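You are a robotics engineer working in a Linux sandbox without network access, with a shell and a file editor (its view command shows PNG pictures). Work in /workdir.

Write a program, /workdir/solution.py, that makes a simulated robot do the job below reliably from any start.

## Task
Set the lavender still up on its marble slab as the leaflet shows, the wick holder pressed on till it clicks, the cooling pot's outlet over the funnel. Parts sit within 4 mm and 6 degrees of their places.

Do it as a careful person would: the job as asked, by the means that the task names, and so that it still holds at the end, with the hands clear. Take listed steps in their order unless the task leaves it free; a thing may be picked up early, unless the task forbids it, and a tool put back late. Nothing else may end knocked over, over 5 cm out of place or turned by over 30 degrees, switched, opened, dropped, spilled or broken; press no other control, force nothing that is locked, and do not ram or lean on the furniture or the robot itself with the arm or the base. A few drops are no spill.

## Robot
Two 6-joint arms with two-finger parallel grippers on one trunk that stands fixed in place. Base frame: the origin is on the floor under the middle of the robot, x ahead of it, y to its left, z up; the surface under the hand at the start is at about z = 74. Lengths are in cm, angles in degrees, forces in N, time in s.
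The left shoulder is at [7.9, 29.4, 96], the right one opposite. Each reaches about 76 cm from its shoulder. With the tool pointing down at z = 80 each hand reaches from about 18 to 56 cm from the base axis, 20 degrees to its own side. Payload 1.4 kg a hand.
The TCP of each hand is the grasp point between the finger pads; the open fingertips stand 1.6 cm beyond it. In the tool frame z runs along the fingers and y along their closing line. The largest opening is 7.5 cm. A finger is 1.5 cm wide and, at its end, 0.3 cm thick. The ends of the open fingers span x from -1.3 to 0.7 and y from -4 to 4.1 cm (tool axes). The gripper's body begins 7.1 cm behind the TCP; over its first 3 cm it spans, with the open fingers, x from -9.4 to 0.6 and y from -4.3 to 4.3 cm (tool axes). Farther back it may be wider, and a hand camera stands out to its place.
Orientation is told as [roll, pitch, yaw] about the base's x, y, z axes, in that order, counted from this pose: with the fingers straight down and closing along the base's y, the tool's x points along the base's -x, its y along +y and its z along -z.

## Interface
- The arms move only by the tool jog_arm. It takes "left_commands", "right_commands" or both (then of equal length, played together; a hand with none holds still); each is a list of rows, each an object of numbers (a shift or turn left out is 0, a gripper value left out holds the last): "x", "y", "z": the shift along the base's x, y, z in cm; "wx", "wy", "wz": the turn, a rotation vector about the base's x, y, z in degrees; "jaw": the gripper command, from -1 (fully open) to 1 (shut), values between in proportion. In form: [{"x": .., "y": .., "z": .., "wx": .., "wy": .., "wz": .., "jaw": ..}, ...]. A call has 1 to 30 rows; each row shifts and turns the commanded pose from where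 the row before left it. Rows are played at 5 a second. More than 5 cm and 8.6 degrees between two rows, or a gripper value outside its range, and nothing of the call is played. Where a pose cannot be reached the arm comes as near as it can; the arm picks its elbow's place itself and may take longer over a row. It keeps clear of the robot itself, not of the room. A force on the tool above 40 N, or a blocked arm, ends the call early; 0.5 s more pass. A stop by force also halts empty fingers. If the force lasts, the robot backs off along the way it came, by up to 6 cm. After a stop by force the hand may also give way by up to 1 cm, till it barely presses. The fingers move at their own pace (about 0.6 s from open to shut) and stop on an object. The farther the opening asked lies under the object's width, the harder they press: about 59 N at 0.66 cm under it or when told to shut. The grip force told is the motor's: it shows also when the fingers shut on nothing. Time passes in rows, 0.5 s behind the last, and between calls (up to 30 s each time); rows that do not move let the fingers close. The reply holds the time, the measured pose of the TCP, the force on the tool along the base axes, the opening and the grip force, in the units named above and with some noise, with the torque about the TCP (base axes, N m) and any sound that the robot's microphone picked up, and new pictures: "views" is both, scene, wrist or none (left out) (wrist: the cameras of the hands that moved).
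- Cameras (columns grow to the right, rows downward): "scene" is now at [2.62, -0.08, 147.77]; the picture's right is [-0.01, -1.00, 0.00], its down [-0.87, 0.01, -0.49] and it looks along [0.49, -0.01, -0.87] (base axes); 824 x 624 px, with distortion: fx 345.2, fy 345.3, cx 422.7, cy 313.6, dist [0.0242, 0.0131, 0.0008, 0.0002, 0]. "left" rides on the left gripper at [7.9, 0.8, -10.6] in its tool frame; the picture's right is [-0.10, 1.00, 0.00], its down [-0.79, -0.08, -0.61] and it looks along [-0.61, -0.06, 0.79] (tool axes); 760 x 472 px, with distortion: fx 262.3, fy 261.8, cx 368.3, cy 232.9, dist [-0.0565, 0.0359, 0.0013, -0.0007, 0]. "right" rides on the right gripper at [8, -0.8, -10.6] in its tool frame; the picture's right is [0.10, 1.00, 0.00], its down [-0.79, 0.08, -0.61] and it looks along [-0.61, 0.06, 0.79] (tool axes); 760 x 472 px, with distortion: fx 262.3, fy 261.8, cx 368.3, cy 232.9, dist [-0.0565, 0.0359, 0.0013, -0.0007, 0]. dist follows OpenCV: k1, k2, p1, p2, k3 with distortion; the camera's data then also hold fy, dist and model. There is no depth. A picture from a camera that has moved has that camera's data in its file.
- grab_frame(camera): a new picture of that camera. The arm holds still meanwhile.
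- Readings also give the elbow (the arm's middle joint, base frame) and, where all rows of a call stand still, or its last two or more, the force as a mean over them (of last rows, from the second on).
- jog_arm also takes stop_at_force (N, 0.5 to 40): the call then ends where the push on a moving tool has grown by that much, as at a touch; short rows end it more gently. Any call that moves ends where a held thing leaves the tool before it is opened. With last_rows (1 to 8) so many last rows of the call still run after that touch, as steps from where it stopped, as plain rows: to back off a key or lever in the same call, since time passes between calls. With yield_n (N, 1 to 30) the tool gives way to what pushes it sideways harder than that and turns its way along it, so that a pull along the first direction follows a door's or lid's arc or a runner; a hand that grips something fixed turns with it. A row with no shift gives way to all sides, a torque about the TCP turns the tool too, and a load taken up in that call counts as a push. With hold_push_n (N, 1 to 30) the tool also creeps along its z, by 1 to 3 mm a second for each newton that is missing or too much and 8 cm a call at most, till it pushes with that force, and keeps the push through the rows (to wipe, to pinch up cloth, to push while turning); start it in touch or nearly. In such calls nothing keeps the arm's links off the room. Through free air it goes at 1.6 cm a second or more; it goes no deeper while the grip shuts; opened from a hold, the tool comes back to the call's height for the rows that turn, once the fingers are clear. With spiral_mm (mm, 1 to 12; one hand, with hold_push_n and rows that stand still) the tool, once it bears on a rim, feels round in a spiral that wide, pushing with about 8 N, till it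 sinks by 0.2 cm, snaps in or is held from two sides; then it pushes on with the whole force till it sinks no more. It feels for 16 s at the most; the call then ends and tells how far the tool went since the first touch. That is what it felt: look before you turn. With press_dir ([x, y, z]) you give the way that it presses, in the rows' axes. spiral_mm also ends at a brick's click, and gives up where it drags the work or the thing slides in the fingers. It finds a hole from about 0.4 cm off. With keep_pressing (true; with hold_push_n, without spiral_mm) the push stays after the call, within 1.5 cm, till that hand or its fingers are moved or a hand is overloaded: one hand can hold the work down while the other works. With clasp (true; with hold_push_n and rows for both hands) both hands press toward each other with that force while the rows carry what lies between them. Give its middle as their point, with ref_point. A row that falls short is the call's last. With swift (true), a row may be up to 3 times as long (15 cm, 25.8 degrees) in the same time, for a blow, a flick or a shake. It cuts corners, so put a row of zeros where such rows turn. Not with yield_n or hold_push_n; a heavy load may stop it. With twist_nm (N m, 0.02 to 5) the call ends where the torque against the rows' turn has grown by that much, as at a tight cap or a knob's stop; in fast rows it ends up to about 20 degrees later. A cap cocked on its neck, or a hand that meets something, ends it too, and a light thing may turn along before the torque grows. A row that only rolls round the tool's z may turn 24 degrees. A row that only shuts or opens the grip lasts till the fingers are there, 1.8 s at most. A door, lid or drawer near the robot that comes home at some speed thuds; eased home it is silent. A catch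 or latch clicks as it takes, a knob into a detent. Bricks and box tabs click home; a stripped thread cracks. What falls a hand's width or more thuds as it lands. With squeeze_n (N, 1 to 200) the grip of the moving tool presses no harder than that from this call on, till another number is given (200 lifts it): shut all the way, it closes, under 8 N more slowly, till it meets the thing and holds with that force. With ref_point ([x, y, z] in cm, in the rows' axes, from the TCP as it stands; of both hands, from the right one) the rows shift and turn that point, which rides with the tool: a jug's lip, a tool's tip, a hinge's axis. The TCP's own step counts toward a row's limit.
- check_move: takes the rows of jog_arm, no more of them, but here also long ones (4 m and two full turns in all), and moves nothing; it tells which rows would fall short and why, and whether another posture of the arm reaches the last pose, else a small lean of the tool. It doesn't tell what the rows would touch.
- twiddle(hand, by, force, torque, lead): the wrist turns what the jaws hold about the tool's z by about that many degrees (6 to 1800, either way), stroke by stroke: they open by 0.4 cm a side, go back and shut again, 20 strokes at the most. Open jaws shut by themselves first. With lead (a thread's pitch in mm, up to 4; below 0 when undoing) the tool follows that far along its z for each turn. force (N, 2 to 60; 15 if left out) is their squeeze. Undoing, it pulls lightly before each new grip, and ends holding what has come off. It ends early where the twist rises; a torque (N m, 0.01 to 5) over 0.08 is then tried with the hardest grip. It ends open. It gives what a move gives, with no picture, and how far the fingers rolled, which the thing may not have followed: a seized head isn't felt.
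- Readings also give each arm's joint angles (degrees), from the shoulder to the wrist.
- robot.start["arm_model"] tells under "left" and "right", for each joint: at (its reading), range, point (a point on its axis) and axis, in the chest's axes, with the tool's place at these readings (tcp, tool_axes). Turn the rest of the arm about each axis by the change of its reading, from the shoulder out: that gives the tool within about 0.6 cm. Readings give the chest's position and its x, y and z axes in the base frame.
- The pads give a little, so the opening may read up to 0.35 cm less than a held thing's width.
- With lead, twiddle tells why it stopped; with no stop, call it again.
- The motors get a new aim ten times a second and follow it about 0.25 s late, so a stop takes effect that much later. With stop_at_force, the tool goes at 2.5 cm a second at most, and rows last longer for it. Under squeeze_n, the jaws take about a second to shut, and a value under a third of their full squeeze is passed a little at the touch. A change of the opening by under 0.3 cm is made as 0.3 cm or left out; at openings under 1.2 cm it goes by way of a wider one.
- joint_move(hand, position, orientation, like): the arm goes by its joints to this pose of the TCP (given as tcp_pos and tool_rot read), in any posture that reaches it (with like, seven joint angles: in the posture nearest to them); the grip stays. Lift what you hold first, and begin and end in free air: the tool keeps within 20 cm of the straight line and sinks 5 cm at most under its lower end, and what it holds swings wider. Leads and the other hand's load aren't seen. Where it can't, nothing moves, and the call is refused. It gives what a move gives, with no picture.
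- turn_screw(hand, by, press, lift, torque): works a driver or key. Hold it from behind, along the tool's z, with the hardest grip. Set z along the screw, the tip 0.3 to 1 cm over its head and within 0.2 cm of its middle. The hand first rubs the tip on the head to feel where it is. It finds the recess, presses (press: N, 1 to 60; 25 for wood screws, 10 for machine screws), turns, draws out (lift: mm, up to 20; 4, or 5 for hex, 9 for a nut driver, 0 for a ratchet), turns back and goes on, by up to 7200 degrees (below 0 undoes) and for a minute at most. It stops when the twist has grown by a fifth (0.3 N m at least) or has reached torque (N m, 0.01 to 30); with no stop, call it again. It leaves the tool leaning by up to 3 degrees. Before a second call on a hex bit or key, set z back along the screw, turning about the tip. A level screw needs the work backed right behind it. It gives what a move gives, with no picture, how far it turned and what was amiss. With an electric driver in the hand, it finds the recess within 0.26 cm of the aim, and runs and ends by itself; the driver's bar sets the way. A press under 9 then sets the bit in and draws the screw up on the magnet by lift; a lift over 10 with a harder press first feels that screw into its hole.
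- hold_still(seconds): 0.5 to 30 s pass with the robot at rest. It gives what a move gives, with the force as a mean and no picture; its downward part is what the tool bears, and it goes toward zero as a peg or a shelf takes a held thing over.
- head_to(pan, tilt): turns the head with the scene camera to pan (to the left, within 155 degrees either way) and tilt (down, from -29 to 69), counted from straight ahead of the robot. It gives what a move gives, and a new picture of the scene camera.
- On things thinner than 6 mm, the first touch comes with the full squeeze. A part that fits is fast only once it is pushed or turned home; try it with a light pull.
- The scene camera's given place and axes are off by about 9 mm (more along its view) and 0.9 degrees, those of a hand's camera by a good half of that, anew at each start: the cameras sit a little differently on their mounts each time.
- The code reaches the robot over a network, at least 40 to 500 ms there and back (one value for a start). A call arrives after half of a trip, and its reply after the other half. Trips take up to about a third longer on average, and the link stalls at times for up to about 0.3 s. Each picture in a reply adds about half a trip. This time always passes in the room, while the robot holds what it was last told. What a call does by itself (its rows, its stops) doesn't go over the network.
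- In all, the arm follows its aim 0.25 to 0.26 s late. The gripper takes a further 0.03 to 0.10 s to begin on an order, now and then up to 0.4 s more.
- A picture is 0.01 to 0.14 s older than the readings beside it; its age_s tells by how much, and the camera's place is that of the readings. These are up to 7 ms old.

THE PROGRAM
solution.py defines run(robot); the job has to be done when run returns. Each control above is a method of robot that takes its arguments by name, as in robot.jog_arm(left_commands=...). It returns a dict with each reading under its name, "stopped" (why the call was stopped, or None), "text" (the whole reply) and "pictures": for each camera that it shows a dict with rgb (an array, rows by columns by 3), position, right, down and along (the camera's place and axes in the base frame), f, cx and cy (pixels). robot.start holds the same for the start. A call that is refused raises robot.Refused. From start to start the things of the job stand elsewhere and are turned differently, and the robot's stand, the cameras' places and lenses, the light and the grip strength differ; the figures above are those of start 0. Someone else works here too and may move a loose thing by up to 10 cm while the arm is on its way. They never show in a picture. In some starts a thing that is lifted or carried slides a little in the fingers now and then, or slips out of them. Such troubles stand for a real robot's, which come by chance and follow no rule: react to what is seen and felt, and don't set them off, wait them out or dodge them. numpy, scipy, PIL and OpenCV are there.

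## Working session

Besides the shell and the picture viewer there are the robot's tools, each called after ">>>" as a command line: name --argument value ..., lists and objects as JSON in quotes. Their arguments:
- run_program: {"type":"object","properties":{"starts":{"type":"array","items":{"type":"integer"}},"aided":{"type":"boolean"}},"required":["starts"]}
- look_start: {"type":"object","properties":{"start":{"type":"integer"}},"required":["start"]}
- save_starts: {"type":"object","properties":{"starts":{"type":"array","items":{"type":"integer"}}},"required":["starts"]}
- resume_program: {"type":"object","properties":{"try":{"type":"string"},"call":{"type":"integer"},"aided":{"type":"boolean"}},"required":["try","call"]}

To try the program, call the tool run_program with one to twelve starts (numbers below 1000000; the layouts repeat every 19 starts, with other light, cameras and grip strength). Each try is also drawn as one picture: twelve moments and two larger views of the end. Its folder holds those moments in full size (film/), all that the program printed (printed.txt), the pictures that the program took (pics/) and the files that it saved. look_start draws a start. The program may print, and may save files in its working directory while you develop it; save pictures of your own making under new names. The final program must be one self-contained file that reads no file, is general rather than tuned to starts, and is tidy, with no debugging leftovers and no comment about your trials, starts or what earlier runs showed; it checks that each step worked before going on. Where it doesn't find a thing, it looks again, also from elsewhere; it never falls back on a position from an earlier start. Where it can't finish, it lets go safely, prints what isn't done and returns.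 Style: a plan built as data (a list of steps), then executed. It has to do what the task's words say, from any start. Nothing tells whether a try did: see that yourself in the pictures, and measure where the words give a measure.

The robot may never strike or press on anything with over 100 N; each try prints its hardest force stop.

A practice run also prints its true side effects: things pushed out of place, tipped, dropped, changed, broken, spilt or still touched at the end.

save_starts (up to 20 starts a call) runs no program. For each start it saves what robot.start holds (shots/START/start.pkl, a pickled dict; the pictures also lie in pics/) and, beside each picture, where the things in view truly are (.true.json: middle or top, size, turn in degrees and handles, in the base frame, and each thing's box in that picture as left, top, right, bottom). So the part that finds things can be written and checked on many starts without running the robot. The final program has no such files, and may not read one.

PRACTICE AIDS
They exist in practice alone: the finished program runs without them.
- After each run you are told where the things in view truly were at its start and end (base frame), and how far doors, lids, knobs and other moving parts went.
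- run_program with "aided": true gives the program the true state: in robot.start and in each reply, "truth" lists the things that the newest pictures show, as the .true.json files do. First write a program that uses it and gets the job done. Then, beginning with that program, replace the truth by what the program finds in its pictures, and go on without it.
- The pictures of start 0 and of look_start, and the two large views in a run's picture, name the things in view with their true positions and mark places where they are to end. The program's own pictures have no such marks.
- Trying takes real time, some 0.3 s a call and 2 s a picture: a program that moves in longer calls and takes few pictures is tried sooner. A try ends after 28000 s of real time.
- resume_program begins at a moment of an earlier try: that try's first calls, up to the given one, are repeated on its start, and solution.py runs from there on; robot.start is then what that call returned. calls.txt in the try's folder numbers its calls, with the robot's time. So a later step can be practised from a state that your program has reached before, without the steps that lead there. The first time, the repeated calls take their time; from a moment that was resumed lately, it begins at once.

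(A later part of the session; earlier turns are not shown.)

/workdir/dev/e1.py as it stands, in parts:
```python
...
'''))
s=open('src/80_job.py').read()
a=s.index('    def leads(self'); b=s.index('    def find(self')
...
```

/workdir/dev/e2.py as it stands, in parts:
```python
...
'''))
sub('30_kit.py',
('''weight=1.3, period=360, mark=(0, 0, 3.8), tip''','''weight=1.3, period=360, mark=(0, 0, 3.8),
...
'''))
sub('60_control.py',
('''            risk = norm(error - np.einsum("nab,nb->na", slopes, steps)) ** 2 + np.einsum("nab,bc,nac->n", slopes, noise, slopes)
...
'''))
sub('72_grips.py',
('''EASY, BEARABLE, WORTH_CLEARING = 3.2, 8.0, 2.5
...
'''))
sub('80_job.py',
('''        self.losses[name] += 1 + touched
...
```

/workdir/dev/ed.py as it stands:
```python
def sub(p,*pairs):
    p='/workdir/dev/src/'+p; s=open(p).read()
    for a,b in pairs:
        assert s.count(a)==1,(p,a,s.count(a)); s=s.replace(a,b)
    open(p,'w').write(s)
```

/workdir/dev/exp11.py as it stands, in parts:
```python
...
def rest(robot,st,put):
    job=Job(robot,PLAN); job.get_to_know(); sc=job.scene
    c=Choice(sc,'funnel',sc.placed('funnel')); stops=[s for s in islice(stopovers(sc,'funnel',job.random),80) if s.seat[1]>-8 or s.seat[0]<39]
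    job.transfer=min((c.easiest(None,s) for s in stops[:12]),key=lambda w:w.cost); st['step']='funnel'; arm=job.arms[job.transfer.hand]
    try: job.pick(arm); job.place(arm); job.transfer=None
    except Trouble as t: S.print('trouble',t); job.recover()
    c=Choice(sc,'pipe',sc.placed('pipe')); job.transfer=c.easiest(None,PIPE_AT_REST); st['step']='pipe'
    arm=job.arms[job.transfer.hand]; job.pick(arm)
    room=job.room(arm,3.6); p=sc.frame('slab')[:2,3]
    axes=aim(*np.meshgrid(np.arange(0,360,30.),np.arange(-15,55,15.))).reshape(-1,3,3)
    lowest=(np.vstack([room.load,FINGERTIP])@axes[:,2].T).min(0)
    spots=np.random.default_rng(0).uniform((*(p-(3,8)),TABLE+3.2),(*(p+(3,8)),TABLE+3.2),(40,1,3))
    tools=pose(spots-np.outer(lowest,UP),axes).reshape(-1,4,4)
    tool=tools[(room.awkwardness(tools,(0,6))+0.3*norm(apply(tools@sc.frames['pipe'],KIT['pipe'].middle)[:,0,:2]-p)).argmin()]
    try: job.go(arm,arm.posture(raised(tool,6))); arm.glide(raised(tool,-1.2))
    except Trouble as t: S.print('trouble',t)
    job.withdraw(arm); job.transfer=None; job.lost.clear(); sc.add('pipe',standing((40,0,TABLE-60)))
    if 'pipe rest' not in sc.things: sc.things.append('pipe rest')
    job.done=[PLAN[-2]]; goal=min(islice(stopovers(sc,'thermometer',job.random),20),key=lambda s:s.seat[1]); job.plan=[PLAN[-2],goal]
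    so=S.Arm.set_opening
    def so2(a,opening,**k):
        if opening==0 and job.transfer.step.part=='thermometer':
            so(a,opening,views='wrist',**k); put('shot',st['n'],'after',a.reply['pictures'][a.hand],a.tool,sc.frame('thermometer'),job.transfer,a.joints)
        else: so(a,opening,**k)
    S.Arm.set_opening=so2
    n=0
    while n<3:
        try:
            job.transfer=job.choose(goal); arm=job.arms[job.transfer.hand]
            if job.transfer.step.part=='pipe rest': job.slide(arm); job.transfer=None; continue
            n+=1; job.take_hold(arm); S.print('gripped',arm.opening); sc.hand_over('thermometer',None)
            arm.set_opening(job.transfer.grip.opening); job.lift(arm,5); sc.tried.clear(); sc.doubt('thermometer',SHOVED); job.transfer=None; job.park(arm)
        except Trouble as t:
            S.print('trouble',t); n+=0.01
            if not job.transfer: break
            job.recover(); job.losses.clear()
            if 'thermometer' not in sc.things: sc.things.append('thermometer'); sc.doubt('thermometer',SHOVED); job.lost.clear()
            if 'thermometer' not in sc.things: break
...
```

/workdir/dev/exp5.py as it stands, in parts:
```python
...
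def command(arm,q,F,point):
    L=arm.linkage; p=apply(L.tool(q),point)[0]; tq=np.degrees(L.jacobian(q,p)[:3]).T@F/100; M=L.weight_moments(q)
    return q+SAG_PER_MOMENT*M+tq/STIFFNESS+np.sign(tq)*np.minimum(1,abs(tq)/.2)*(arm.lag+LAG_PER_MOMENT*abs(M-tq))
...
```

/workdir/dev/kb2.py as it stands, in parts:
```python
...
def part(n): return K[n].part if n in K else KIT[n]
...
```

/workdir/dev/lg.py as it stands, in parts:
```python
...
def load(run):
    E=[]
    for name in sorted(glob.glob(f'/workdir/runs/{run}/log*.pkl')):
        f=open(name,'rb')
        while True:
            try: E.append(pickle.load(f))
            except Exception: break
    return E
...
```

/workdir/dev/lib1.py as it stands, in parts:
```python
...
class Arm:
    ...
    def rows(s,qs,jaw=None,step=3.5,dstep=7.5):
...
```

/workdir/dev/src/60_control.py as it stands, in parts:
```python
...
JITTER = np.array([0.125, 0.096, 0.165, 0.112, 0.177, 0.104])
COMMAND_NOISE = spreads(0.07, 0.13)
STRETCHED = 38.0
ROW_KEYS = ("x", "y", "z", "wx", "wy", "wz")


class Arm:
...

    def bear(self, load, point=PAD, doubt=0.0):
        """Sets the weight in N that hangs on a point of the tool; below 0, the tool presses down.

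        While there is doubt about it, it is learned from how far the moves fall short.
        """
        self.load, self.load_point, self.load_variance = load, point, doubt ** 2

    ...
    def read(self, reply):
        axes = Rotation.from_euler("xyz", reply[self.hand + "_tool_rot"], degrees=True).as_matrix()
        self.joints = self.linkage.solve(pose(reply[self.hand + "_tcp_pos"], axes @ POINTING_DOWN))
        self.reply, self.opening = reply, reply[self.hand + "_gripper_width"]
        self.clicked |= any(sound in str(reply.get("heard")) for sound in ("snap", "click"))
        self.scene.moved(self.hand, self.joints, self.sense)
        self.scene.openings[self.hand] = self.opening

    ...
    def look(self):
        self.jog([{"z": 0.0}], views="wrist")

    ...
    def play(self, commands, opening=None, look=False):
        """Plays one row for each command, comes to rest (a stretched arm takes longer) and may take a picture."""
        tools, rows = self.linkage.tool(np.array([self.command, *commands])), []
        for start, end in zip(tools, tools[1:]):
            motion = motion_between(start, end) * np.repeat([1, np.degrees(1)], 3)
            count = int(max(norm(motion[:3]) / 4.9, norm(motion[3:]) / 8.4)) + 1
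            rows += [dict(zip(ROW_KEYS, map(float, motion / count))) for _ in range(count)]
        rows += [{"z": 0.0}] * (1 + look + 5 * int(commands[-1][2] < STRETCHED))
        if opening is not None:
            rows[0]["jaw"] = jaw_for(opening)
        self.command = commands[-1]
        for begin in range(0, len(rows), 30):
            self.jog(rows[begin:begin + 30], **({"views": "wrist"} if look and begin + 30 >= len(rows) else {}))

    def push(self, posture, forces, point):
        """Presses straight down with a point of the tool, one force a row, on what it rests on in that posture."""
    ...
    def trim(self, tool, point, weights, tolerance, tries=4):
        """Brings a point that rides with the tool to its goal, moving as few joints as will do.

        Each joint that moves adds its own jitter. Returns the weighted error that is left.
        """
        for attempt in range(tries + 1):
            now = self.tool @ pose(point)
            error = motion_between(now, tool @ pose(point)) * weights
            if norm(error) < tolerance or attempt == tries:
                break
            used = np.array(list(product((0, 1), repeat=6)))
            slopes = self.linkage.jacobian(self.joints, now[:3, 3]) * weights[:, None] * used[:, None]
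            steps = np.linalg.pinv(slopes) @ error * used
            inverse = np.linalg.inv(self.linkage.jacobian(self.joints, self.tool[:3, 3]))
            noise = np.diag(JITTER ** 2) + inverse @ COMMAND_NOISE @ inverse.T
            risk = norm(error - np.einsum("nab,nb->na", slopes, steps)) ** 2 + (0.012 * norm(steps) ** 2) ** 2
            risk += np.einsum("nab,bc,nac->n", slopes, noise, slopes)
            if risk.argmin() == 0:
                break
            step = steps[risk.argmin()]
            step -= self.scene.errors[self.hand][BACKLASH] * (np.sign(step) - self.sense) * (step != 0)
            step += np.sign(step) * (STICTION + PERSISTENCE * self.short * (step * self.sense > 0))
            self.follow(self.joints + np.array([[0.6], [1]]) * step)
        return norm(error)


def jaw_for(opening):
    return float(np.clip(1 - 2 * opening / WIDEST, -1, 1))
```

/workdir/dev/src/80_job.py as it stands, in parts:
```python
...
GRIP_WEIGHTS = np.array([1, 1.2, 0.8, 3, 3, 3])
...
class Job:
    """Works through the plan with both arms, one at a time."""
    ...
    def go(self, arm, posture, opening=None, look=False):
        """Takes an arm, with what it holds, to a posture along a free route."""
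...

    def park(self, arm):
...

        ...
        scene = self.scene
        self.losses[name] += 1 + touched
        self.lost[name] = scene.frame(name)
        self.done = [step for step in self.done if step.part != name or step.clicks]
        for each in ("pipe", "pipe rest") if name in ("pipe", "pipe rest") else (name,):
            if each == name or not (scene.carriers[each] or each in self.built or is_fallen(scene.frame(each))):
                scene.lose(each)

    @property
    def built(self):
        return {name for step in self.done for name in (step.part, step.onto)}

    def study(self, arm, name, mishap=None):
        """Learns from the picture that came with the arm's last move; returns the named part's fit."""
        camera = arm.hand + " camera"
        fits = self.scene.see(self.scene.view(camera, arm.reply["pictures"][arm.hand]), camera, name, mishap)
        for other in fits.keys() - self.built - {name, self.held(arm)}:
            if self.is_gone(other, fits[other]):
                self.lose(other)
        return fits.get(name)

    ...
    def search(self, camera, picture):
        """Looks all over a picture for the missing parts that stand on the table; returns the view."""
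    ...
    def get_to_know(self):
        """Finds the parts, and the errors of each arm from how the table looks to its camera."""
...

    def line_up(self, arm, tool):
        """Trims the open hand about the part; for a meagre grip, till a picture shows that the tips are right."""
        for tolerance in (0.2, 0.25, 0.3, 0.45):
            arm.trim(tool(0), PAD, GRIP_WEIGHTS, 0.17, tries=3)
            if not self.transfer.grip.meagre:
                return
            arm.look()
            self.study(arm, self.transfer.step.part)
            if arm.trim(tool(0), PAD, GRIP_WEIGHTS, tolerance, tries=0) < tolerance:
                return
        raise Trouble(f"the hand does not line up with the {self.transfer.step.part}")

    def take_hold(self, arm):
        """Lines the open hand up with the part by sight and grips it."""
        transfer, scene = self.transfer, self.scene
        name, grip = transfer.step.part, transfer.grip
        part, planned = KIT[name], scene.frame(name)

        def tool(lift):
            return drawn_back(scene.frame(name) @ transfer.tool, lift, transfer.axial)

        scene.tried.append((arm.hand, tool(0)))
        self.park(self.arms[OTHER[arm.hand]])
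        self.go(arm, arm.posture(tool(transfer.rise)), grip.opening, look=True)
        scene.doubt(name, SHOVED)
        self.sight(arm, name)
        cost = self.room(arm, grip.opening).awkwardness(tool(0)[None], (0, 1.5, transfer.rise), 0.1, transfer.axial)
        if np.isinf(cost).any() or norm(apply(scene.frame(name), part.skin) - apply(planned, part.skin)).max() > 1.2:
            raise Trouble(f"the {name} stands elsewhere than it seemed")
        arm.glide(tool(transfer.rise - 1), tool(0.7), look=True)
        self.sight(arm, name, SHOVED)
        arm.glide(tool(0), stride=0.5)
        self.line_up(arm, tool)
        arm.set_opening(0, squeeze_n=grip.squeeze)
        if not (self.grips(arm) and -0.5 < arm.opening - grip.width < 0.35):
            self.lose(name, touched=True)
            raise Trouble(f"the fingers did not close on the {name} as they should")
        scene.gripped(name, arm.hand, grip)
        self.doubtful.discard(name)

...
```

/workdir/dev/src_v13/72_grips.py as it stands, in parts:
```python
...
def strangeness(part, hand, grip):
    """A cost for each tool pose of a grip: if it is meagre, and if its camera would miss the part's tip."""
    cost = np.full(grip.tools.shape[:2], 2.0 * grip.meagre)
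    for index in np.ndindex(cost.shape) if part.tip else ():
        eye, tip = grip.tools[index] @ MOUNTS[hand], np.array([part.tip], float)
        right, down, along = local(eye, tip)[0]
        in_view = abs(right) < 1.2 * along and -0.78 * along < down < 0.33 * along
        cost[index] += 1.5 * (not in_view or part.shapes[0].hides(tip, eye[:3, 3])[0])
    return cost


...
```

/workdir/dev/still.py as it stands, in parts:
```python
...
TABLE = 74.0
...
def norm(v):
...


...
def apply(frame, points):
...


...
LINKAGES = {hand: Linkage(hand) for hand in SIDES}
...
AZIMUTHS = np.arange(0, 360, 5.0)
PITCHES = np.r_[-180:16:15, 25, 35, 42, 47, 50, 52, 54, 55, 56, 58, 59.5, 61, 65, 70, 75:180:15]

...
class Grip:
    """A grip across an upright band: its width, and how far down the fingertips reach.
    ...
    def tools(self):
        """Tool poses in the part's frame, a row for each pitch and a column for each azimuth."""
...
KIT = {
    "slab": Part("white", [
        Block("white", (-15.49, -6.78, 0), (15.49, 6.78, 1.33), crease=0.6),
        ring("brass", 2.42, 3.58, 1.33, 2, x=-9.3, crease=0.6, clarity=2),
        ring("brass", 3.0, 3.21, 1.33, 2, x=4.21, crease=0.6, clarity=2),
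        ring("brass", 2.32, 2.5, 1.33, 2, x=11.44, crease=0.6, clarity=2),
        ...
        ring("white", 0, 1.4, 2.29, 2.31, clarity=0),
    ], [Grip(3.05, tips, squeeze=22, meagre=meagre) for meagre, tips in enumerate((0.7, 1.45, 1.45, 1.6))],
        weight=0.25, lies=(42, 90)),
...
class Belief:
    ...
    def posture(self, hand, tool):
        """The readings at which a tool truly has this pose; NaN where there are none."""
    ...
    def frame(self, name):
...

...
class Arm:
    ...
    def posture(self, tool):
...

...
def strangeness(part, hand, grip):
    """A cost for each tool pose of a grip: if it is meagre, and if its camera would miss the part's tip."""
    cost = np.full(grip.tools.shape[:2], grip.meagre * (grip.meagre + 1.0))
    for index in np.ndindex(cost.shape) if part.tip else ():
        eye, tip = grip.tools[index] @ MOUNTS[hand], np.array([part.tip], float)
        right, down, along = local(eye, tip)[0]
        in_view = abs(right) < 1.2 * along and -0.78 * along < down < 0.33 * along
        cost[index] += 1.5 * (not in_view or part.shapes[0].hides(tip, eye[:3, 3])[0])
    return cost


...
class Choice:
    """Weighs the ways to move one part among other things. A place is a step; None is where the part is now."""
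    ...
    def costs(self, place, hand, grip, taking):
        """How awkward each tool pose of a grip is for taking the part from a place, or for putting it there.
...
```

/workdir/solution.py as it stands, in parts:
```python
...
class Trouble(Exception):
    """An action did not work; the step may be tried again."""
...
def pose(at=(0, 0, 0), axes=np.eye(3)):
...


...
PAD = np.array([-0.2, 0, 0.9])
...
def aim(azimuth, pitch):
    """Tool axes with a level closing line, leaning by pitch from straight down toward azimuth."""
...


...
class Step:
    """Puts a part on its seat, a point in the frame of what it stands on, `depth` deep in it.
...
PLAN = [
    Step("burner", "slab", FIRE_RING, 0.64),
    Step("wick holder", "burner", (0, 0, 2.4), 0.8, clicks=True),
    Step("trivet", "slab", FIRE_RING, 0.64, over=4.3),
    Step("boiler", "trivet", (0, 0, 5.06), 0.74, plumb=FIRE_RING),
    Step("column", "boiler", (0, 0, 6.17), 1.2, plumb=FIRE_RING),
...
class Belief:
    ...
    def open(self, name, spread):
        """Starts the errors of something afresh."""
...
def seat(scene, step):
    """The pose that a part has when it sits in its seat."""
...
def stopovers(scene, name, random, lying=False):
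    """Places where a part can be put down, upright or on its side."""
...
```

```bash
cd /workdir/dev; export OMP_NUM_THREADS=1 OPENBLAS_NUM_THREADS=1; cp -r src src_v14; python - <<'E'
from ed import sub
sub('30_kit.py',("""    ], [Grip(3.05, tips, squeeze=22, meagre=meagre) for meagre, tips in enumerate((0.7, 1.45, 1.45, 1.6))],""",
"""    ], [Grip(3.05, tips, squeeze=22, meagre=meagre) for meagre, tips in enumerate((0.7, 1.4, 1.4))],"""),
("55, 56, 58, 59.5, 61, 65","55, 56, 57, 58, 58.7, 59.3, 60, 61, 65"))
sub('72_grips.py',("grip.meagre * (grip.meagre + 1.0)","2.0 * grip.meagre"))
E
./build.sh; cat > t52.py <<'E'
from lg import *
import still as S,os
np.set_printoptions(precision=2,suppress=True,linewidth=220,sign=' ')
L=S.LINKAGES['right']; P=S.PITCHES[S.PITCHES==S.PITCHES.clip(-30,75)]
for d in sorted(glob.glob('/workdir/runs/048_start*')+glob.glob('/workdir/runs/050_start*')):
    run=os.path.basename(d); E=load(run)
    sees=[e for e in E if e[0]=='see' and e[2]=='thermometer' and 'take_hold' in e[10] and 'slide' not in e[10] and e[9].get('thermometer',{}).get('tilt')==0]
    for e in sees[1:2]+sees[-1:]:
        sc=pickle.loads(e[5]); sc.tried=[]
        if 'thermometer' not in sc.things: continue
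        c=S.Choice(sc,'thermometer',[]); o=''
        for g in KIT['thermometer'].grips:
            k=c.costs(None,'right',g,True); i=np.unravel_index(k.argmin(),k.shape)
            if np.isfinite(k.min()):
                T=sc.frame('thermometer')@g.tools[i]; o+=f" | m{g.meagre} {k.min():.1f} p{P[i[0]]} el{sc.posture('right',T)[2]:.0f} cl{(apply(T,L.hand[:,:3])[:,2]-L.hand[:,3]).min()-TABLE:.2f}"
        print(run,e[1],round(norm(sc.frame('thermometer')[:2,3]-(6,-30)),2),o)
E
python t52.py
```

```text
048_start105 52 72.64  | m2 15.6 p58.7 el28 cl0.32
048_start105 92 72.49  | m1 15.3 p59.3 el29 cl0.15 | m2 14.5 p58.0 el28 cl0.52
048_start124 58 72.14  | m1 13.6 p58.7 el28 cl0.32 | m2 13.4 p58.0 el30 cl0.52
048_start124 59 72.14  | m1 13.6 p58.7 el28 cl0.32 | m2 13.4 p58.0 el30 cl0.52
048_start143 52 72.65  | m1 15.8 p59.3 el27 cl0.15 | m2 14.9 p58.7 el30 cl0.32
048_start143 56 72.95  | m2 17.7 p59.3 el27 cl0.15
048_start162 55 72.55  | m1 14.8 p58.7 el26 cl0.31 | m2 14.3 p58.0 el28 cl0.51
048_start162 78 72.87  | m2 17.3 p59.3 el28 cl0.15
048_start200 53 72.92  | m2 16.4 p58.7 el27 cl0.31
048_start200 74 72.92  | m2 16.4 p58.7 el27 cl0.31
048_start2005 55 72.53  | m1 15.1 p59.3 el28 cl0.16 | m2 14.3 p58.0 el27 cl0.52
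048_start2005 76 72.56  | m1 15.4 p59.3 el28 cl0.16 | m2 14.6 p58.7 el30 cl0.33
048_start238 50 72.91  | m1 16.0 p59.3 el27 cl0.15 | m2 15.0 p58.7 el29 cl0.31
048_start238 93 73.2  | m2 17.9 p59.3 el27 cl0.15
048_start86 55 72.12  | m1 15.5 p59.3 el28 cl0.15 | m2 14.6 p58.0 el27 cl0.51
048_start86 56 72.12  | m1 15.5 p59.3 el28 cl0.15 | m2 14.6 p58.0 el27 cl0.51
050_start105 59 72.56  | m1 16.3 p59.3 el26 cl0.16 | m2 15.2 p58.7 el29 cl0.33
050_start105 66 72.44  | m1 15.2 p59.3 el28 cl0.16 | m2 14.4 p58.0 el27 cl0.52
050_start124 62 72.25  | m1 14.7 p58.7 el26 cl0.33 | m2 14.3 p58.0 el27 cl0.52
050_start124 70 72.31  | m1 15.6 p59.3 el27 cl0.16 | m2 14.7 p58.7 el30 cl0.33
050_start143 62 72.84  | m2 16.5 p58.7 el26 cl0.32
050_start143 73 72.61  | m1 15.5 p59.3 el28 cl0.16 | m2 14.6 p58.7 el30 cl0.32
050_start162 70 72.38  | m1 13.4 p58.7 el29 cl0.32 | m2 13.2 p58.0 el30 cl0.51
050_start162 73 72.57  | m1 15.5 p59.3 el28 cl0.15 | m2 14.6 p58.7 el30 cl0.32
050_start200 60 72.88  | m2 16.0 p58.7 el27 cl0.32
050_start200 60 72.88  | m2 16.0 p58.7 el27 cl0.32
050_start2005 60 72.58  | m1 15.7 p59.3 el27 cl0.16 | m2 14.8 p58.7 el30 cl0.33
050_start2005 73 72.45  | m1 14.1 p58.7 el27 cl0.33 | m2 13.8 p58.0 el29 cl0.53
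050_start86 67 72.15  | m1 16.3 p59.3 el26 cl0.15 | m2 15.3 p58.7 el29 cl0.32
050_start86 72 72.38  | m2 17.7 p59.3 el27 cl0.15
```

```bash
cd /workdir/dev; export OMP_NUM_THREADS=1 OPENBLAS_NUM_THREADS=1; cat > t53.py <<'E'
from lg import *
import still as S,os
for d in sorted(glob.glob('/workdir/runs/03[4-9]_start*')+glob.glob('/workdir/runs/04[0-4]_start*')):
    run=os.path.basename(d)
    if not glob.glob(d+'/log*.pkl'): continue
    E=load(run); o=[]; plan=None
    for e in E:
        if e[0]=='plan': plan=e[3]
        if e[0]=='call' and 'squeeze_n' in e[4]:
            h='left' if 'left_commands' in e[4] else 'right'; el=e[5][h+'_joint angles'][3]
            if el<48: o.append(f"{e[2]} el{el:.0f} m{plan.grip.meagre} w{e[5][h+'_gripper_width']}")
        if e[0]=='call' and 'poise' in e[9]:
            h='left' if 'left_commands' in e[4] else 'right'; el=e[5][h+'_joint angles'][3]
            if el<45: o.append(f"PLACE {e[2]} {el:.0f}")
    print(run,int(run.split('start')[1])%19,len(E),o)
E
python t53.py
```

```text
035_start29 10 195 []
037_start1 1 153 []
037_start10 10 116 []
037_start12 12 314 []
037_start14 14 192 []
037_start2 2 311 []
037_start29 10 129 []
037_start5 5 352 []
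037_start52 14 145 []
037_start59 2 385 []
037_start7 7 162 []
038_start10 10 336 []
038_start12 12 327 []
038_start14 14 148 []
038_start2 2 171 []
038_start29 10 336 []
038_start5 5 294 []
038_start59 2 155 []
038_start7 7 289 []
039_start60 3 608 []
039_start61 4 588 []
039_start62 5 791 []
039_start63 6 658 ['funnel el44 m0 w3.39']
039_start64 7 590 []
039_start65 8 589 ['thermometer el45 m0 w2.92']
039_start67 10 1069 ['thermometer el31 m1 w2.92']
039_start77 1 642 []
039_start78 2 663 ['funnel el37 m0 w3.46']
039_start86 10 1043 []
044_start104 9 612 []
044_start105 10 724 ['thermometer el32 m1 w2.88']
044_start106 11 591 []
044_start107 12 616 []
044_start108 13 635 []
044_start109 14 608 []
044_start110 15 590 []
044_start111 16 581 []
044_start112 17 729 []
044_start113 18 604 []
044_start114 0 568 []
```

```bash
cd /workdir/dev; export OMP_NUM_THREADS=1 OPENBLAS_NUM_THREADS=1; python - <<'E'
from ed import sub
s=open('src/80_job.py').read()
old=s[s.index("    def line_up("):s.index("    def take_hold(")]
new='''    def line_up(self, arm, tool):
        """Trims the open hand about the part.

        A stretched arm moves coarsely, so it is trimmed only till a picture shows that the tips will catch the part.
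        """
        name, leeway = self.transfer.step.part, 0.4 - 0.11 * self.transfer.grip.meagre
        if not arm.stretched:
            return arm.trim(tool(0), PAD, GRIP_WEIGHTS, 0.17, tries=3)
        for _ in range(7):
            arm.look()
            self.study(arm, name)
            off = (apply(arm.tool, PAD) - apply(tool(0), PAD))[0]
            _, aside, along = off @ arm.tool[:3, :3]
            if max(abs(aside) - 0.08, -along, off[2] - 0.12, norm(off) - 0.5) < leeway:
                return
            arm.trim(tool(0), PAD, GRIP_WEIGHTS, 0, tries=1)
        raise Trouble(f"the hand does not line up with the {name}")

'''
sub('80_job.py',(old,new))
sub('60_control.py',('''    def bear(self, load,''','''    @property
    def stretched(self):
        return self.command[2] < STRETCHED

    def bear(self, load,'''),
('''        rows += [{"z": 0.0}] * (1 + look + 5 * int(commands[-1][2] < STRETCHED))
        if opening is not None:
            rows[0]["jaw"] = jaw_for(opening)
        self.command = commands[-1]
''','''        self.command = commands[-1]
        rows += [{"z": 0.0}] * (1 + look + 5 * int(self.stretched))
        if opening is not None:
            rows[0]["jaw"] = jaw_for(opening)
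'''),
('''            risk += np.einsum("nab,bc,nac->n", slopes, noise, slopes)
            if risk.argmin() == 0:
''','''            risk += np.einsum("nab,bc,nac->n", slopes, noise, slopes)
            if self.stretched and VARIANT:
                risk = norm(error - np.einsum("nab,nb->na", slopes, steps)) ** 2 + (0.012 * norm(steps) ** 2) ** 2
                risk += np.einsum("nab,bc,nac->n", slopes, np.diag(JITTER ** 2), slopes) + 9 * used[:, 2]
            if risk.argmin() == 0:
'''),("STRETCHED = 38.0\n","STRETCHED = 38.0\nVARIANT = 1\n"))
s=open('exp11.py').read()
s=s.replace("goal=min(islice(stopovers(sc,'thermometer',job.random),20),key=lambda s:s.seat[1]);","goal=Step('thermometer','',(47.,-10.,100.4),1.15);")
s=s.replace("    job=Job(robot,PLAN); job.get_to_know()","    S.VARIANT=(int(re.search(r'start(\\d+)',os.getcwd()+' start0')[1])//19)%2; S.print('variant',S.VARIANT,os.getcwd())\n    job=Job(robot,PLAN); job.get_to_know()")
s=s.replace("while n<3:","while n<3 and st['n']<100:").replace("n+=1; job.take_hold(arm);","job.take_hold(arm); n+=1;").replace("S.print('trouble',t); n+=0.01","S.print('trouble',t); n+=3*('did not close' in str(t))+0.3")
s=s.replace("job.transfer=None; job.park(arm)","job.transfer=None; job.go(arm,arm.posture(pose((60,-36,92),aim(-7.,40.))))")
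open('exp11.py','w').write(s)
E
./build.sh; cat exp11.py; grep -n "cwd\|getcwd" *.py | head -5; python -c "import exp11"; printf "import sys; sys.path.insert(0,'/workdir/dev')\nfrom exp11 import run\n" > ../solution.py
```

```text
"""practice: clear the way to the far thermometer, then grip it several times"""
import os,re,logger,numpy as np, still as S
from still import *
def rest(robot,st,put):
    S.VARIANT=(int(re.search(r'start(\d+)',os.getcwd()+' start0')[1])//19)%2; S.print('variant',S.VARIANT,os.getcwd())
    job=Job(robot,PLAN); job.get_to_know(); sc=job.scene
    c=Choice(sc,'funnel',sc.placed('funnel')); stops=[s for s in islice(stopovers(sc,'funnel',job.random),80) if s.seat[1]>-8 or s.seat[0]<39]
    job.transfer=min((c.easiest(None,s) for s in stops[:12]),key=lambda w:w.cost); st['step']='funnel'; arm=job.arms[job.transfer.hand]
    try: job.pick(arm); job.place(arm); job.transfer=None
    except Trouble as t: S.print('trouble',t); job.recover()
    c=Choice(sc,'pipe',sc.placed('pipe')); job.transfer=c.easiest(None,PIPE_AT_REST); st['step']='pipe'
    arm=job.arms[job.transfer.hand]; job.pick(arm)
    room=job.room(arm,3.6); p=sc.frame('slab')[:2,3]
    axes=aim(*np.meshgrid(np.arange(0,360,30.),np.arange(-15,55,15.))).reshape(-1,3,3)
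    lowest=(np.vstack([room.load,FINGERTIP])@axes[:,2].T).min(0)
    spots=np.random.default_rng(0).uniform((*(p-(3,8)),TABLE+3.2),(*(p+(3,8)),TABLE+3.2),(40,1,3))
    tools=pose(spots-np.outer(lowest,UP),axes).reshape(-1,4,4)
    tool=tools[(room.awkwardness(tools,(0,6))+0.3*norm(apply(tools@sc.frames['pipe'],KIT['pipe'].middle)[:,0,:2]-p)).argmin()]
    try: job.go(arm,arm.posture(raised(tool,6))); arm.glide(raised(tool,-1.2))
    except Trouble as t: S.print('trouble',t)
    job.withdraw(arm); job.transfer=None; job.lost.clear(); sc.add('pipe',standing((40,0,TABLE-60)))
    if 'pipe rest' not in sc.things: sc.things.append('pipe rest')
    job.done=[PLAN[-2]]; goal=Step('thermometer','',(47.,-10.,100.4),1.15); job.plan=[PLAN[-2],goal]
    so=S.Arm.set_opening
    def so2(a,opening,**k):
        if opening==0 and job.transfer.step.part=='thermometer':
            so(a,opening,views='wrist',**k); put('shot',st['n'],'after',a.reply['pictures'][a.hand],a.tool,sc.frame('thermometer'),job.transfer,a.joints)
        else: so(a,opening,**k)
    S.Arm.set_opening=so2
    n=0
    while n<3 and st['n']<100:
        try:
            job.transfer=job.choose(goal); arm=job.arms[job.transfer.hand]
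            if job.transfer.step.part=='pipe rest': job.slide(arm); job.transfer=None; continue
            job.take_hold(arm); n+=1; S.print('gripped',arm.opening); sc.hand_over('thermometer',None)
            arm.set_opening(job.transfer.grip.opening); job.lift(arm,5); sc.tried.clear(); sc.doubt('thermometer',SHOVED); job.transfer=None; job.go(arm,arm.posture(pose((60,-36,92),aim(-7.,40.))))
        except Trouble as t:
            S.print('trouble',t); n+=3*('did not close' in str(t))+0.3
            if not job.transfer: break
            job.recover(); job.losses.clear()
            if 'thermometer' not in sc.things: sc.things.append('thermometer'); sc.doubt('thermometer',SHOVED); job.lost.clear()
            if 'thermometer' not in sc.things: break
def run(robot):
    logger.CAP=125; logger.run(robot,main=rest)
exp10.py:15:    k=int(re.search(r'start(\d+)',os.getcwd())[1]); kind=KIND[k]; logger.CAP=170
exp11.py:5:    S.VARIANT=(int(re.search(r'start(\d+)',os.getcwd()+' start0')[1])//19)%2; S.print('variant',S.VARIANT,os.getcwd())
exp9.py:6:    k=int(re.search(r'start(\d+)',os.getcwd())[1]); D=Dropper(k); todo=list(DROPS.get(k,[])); logger.CAP=620
```

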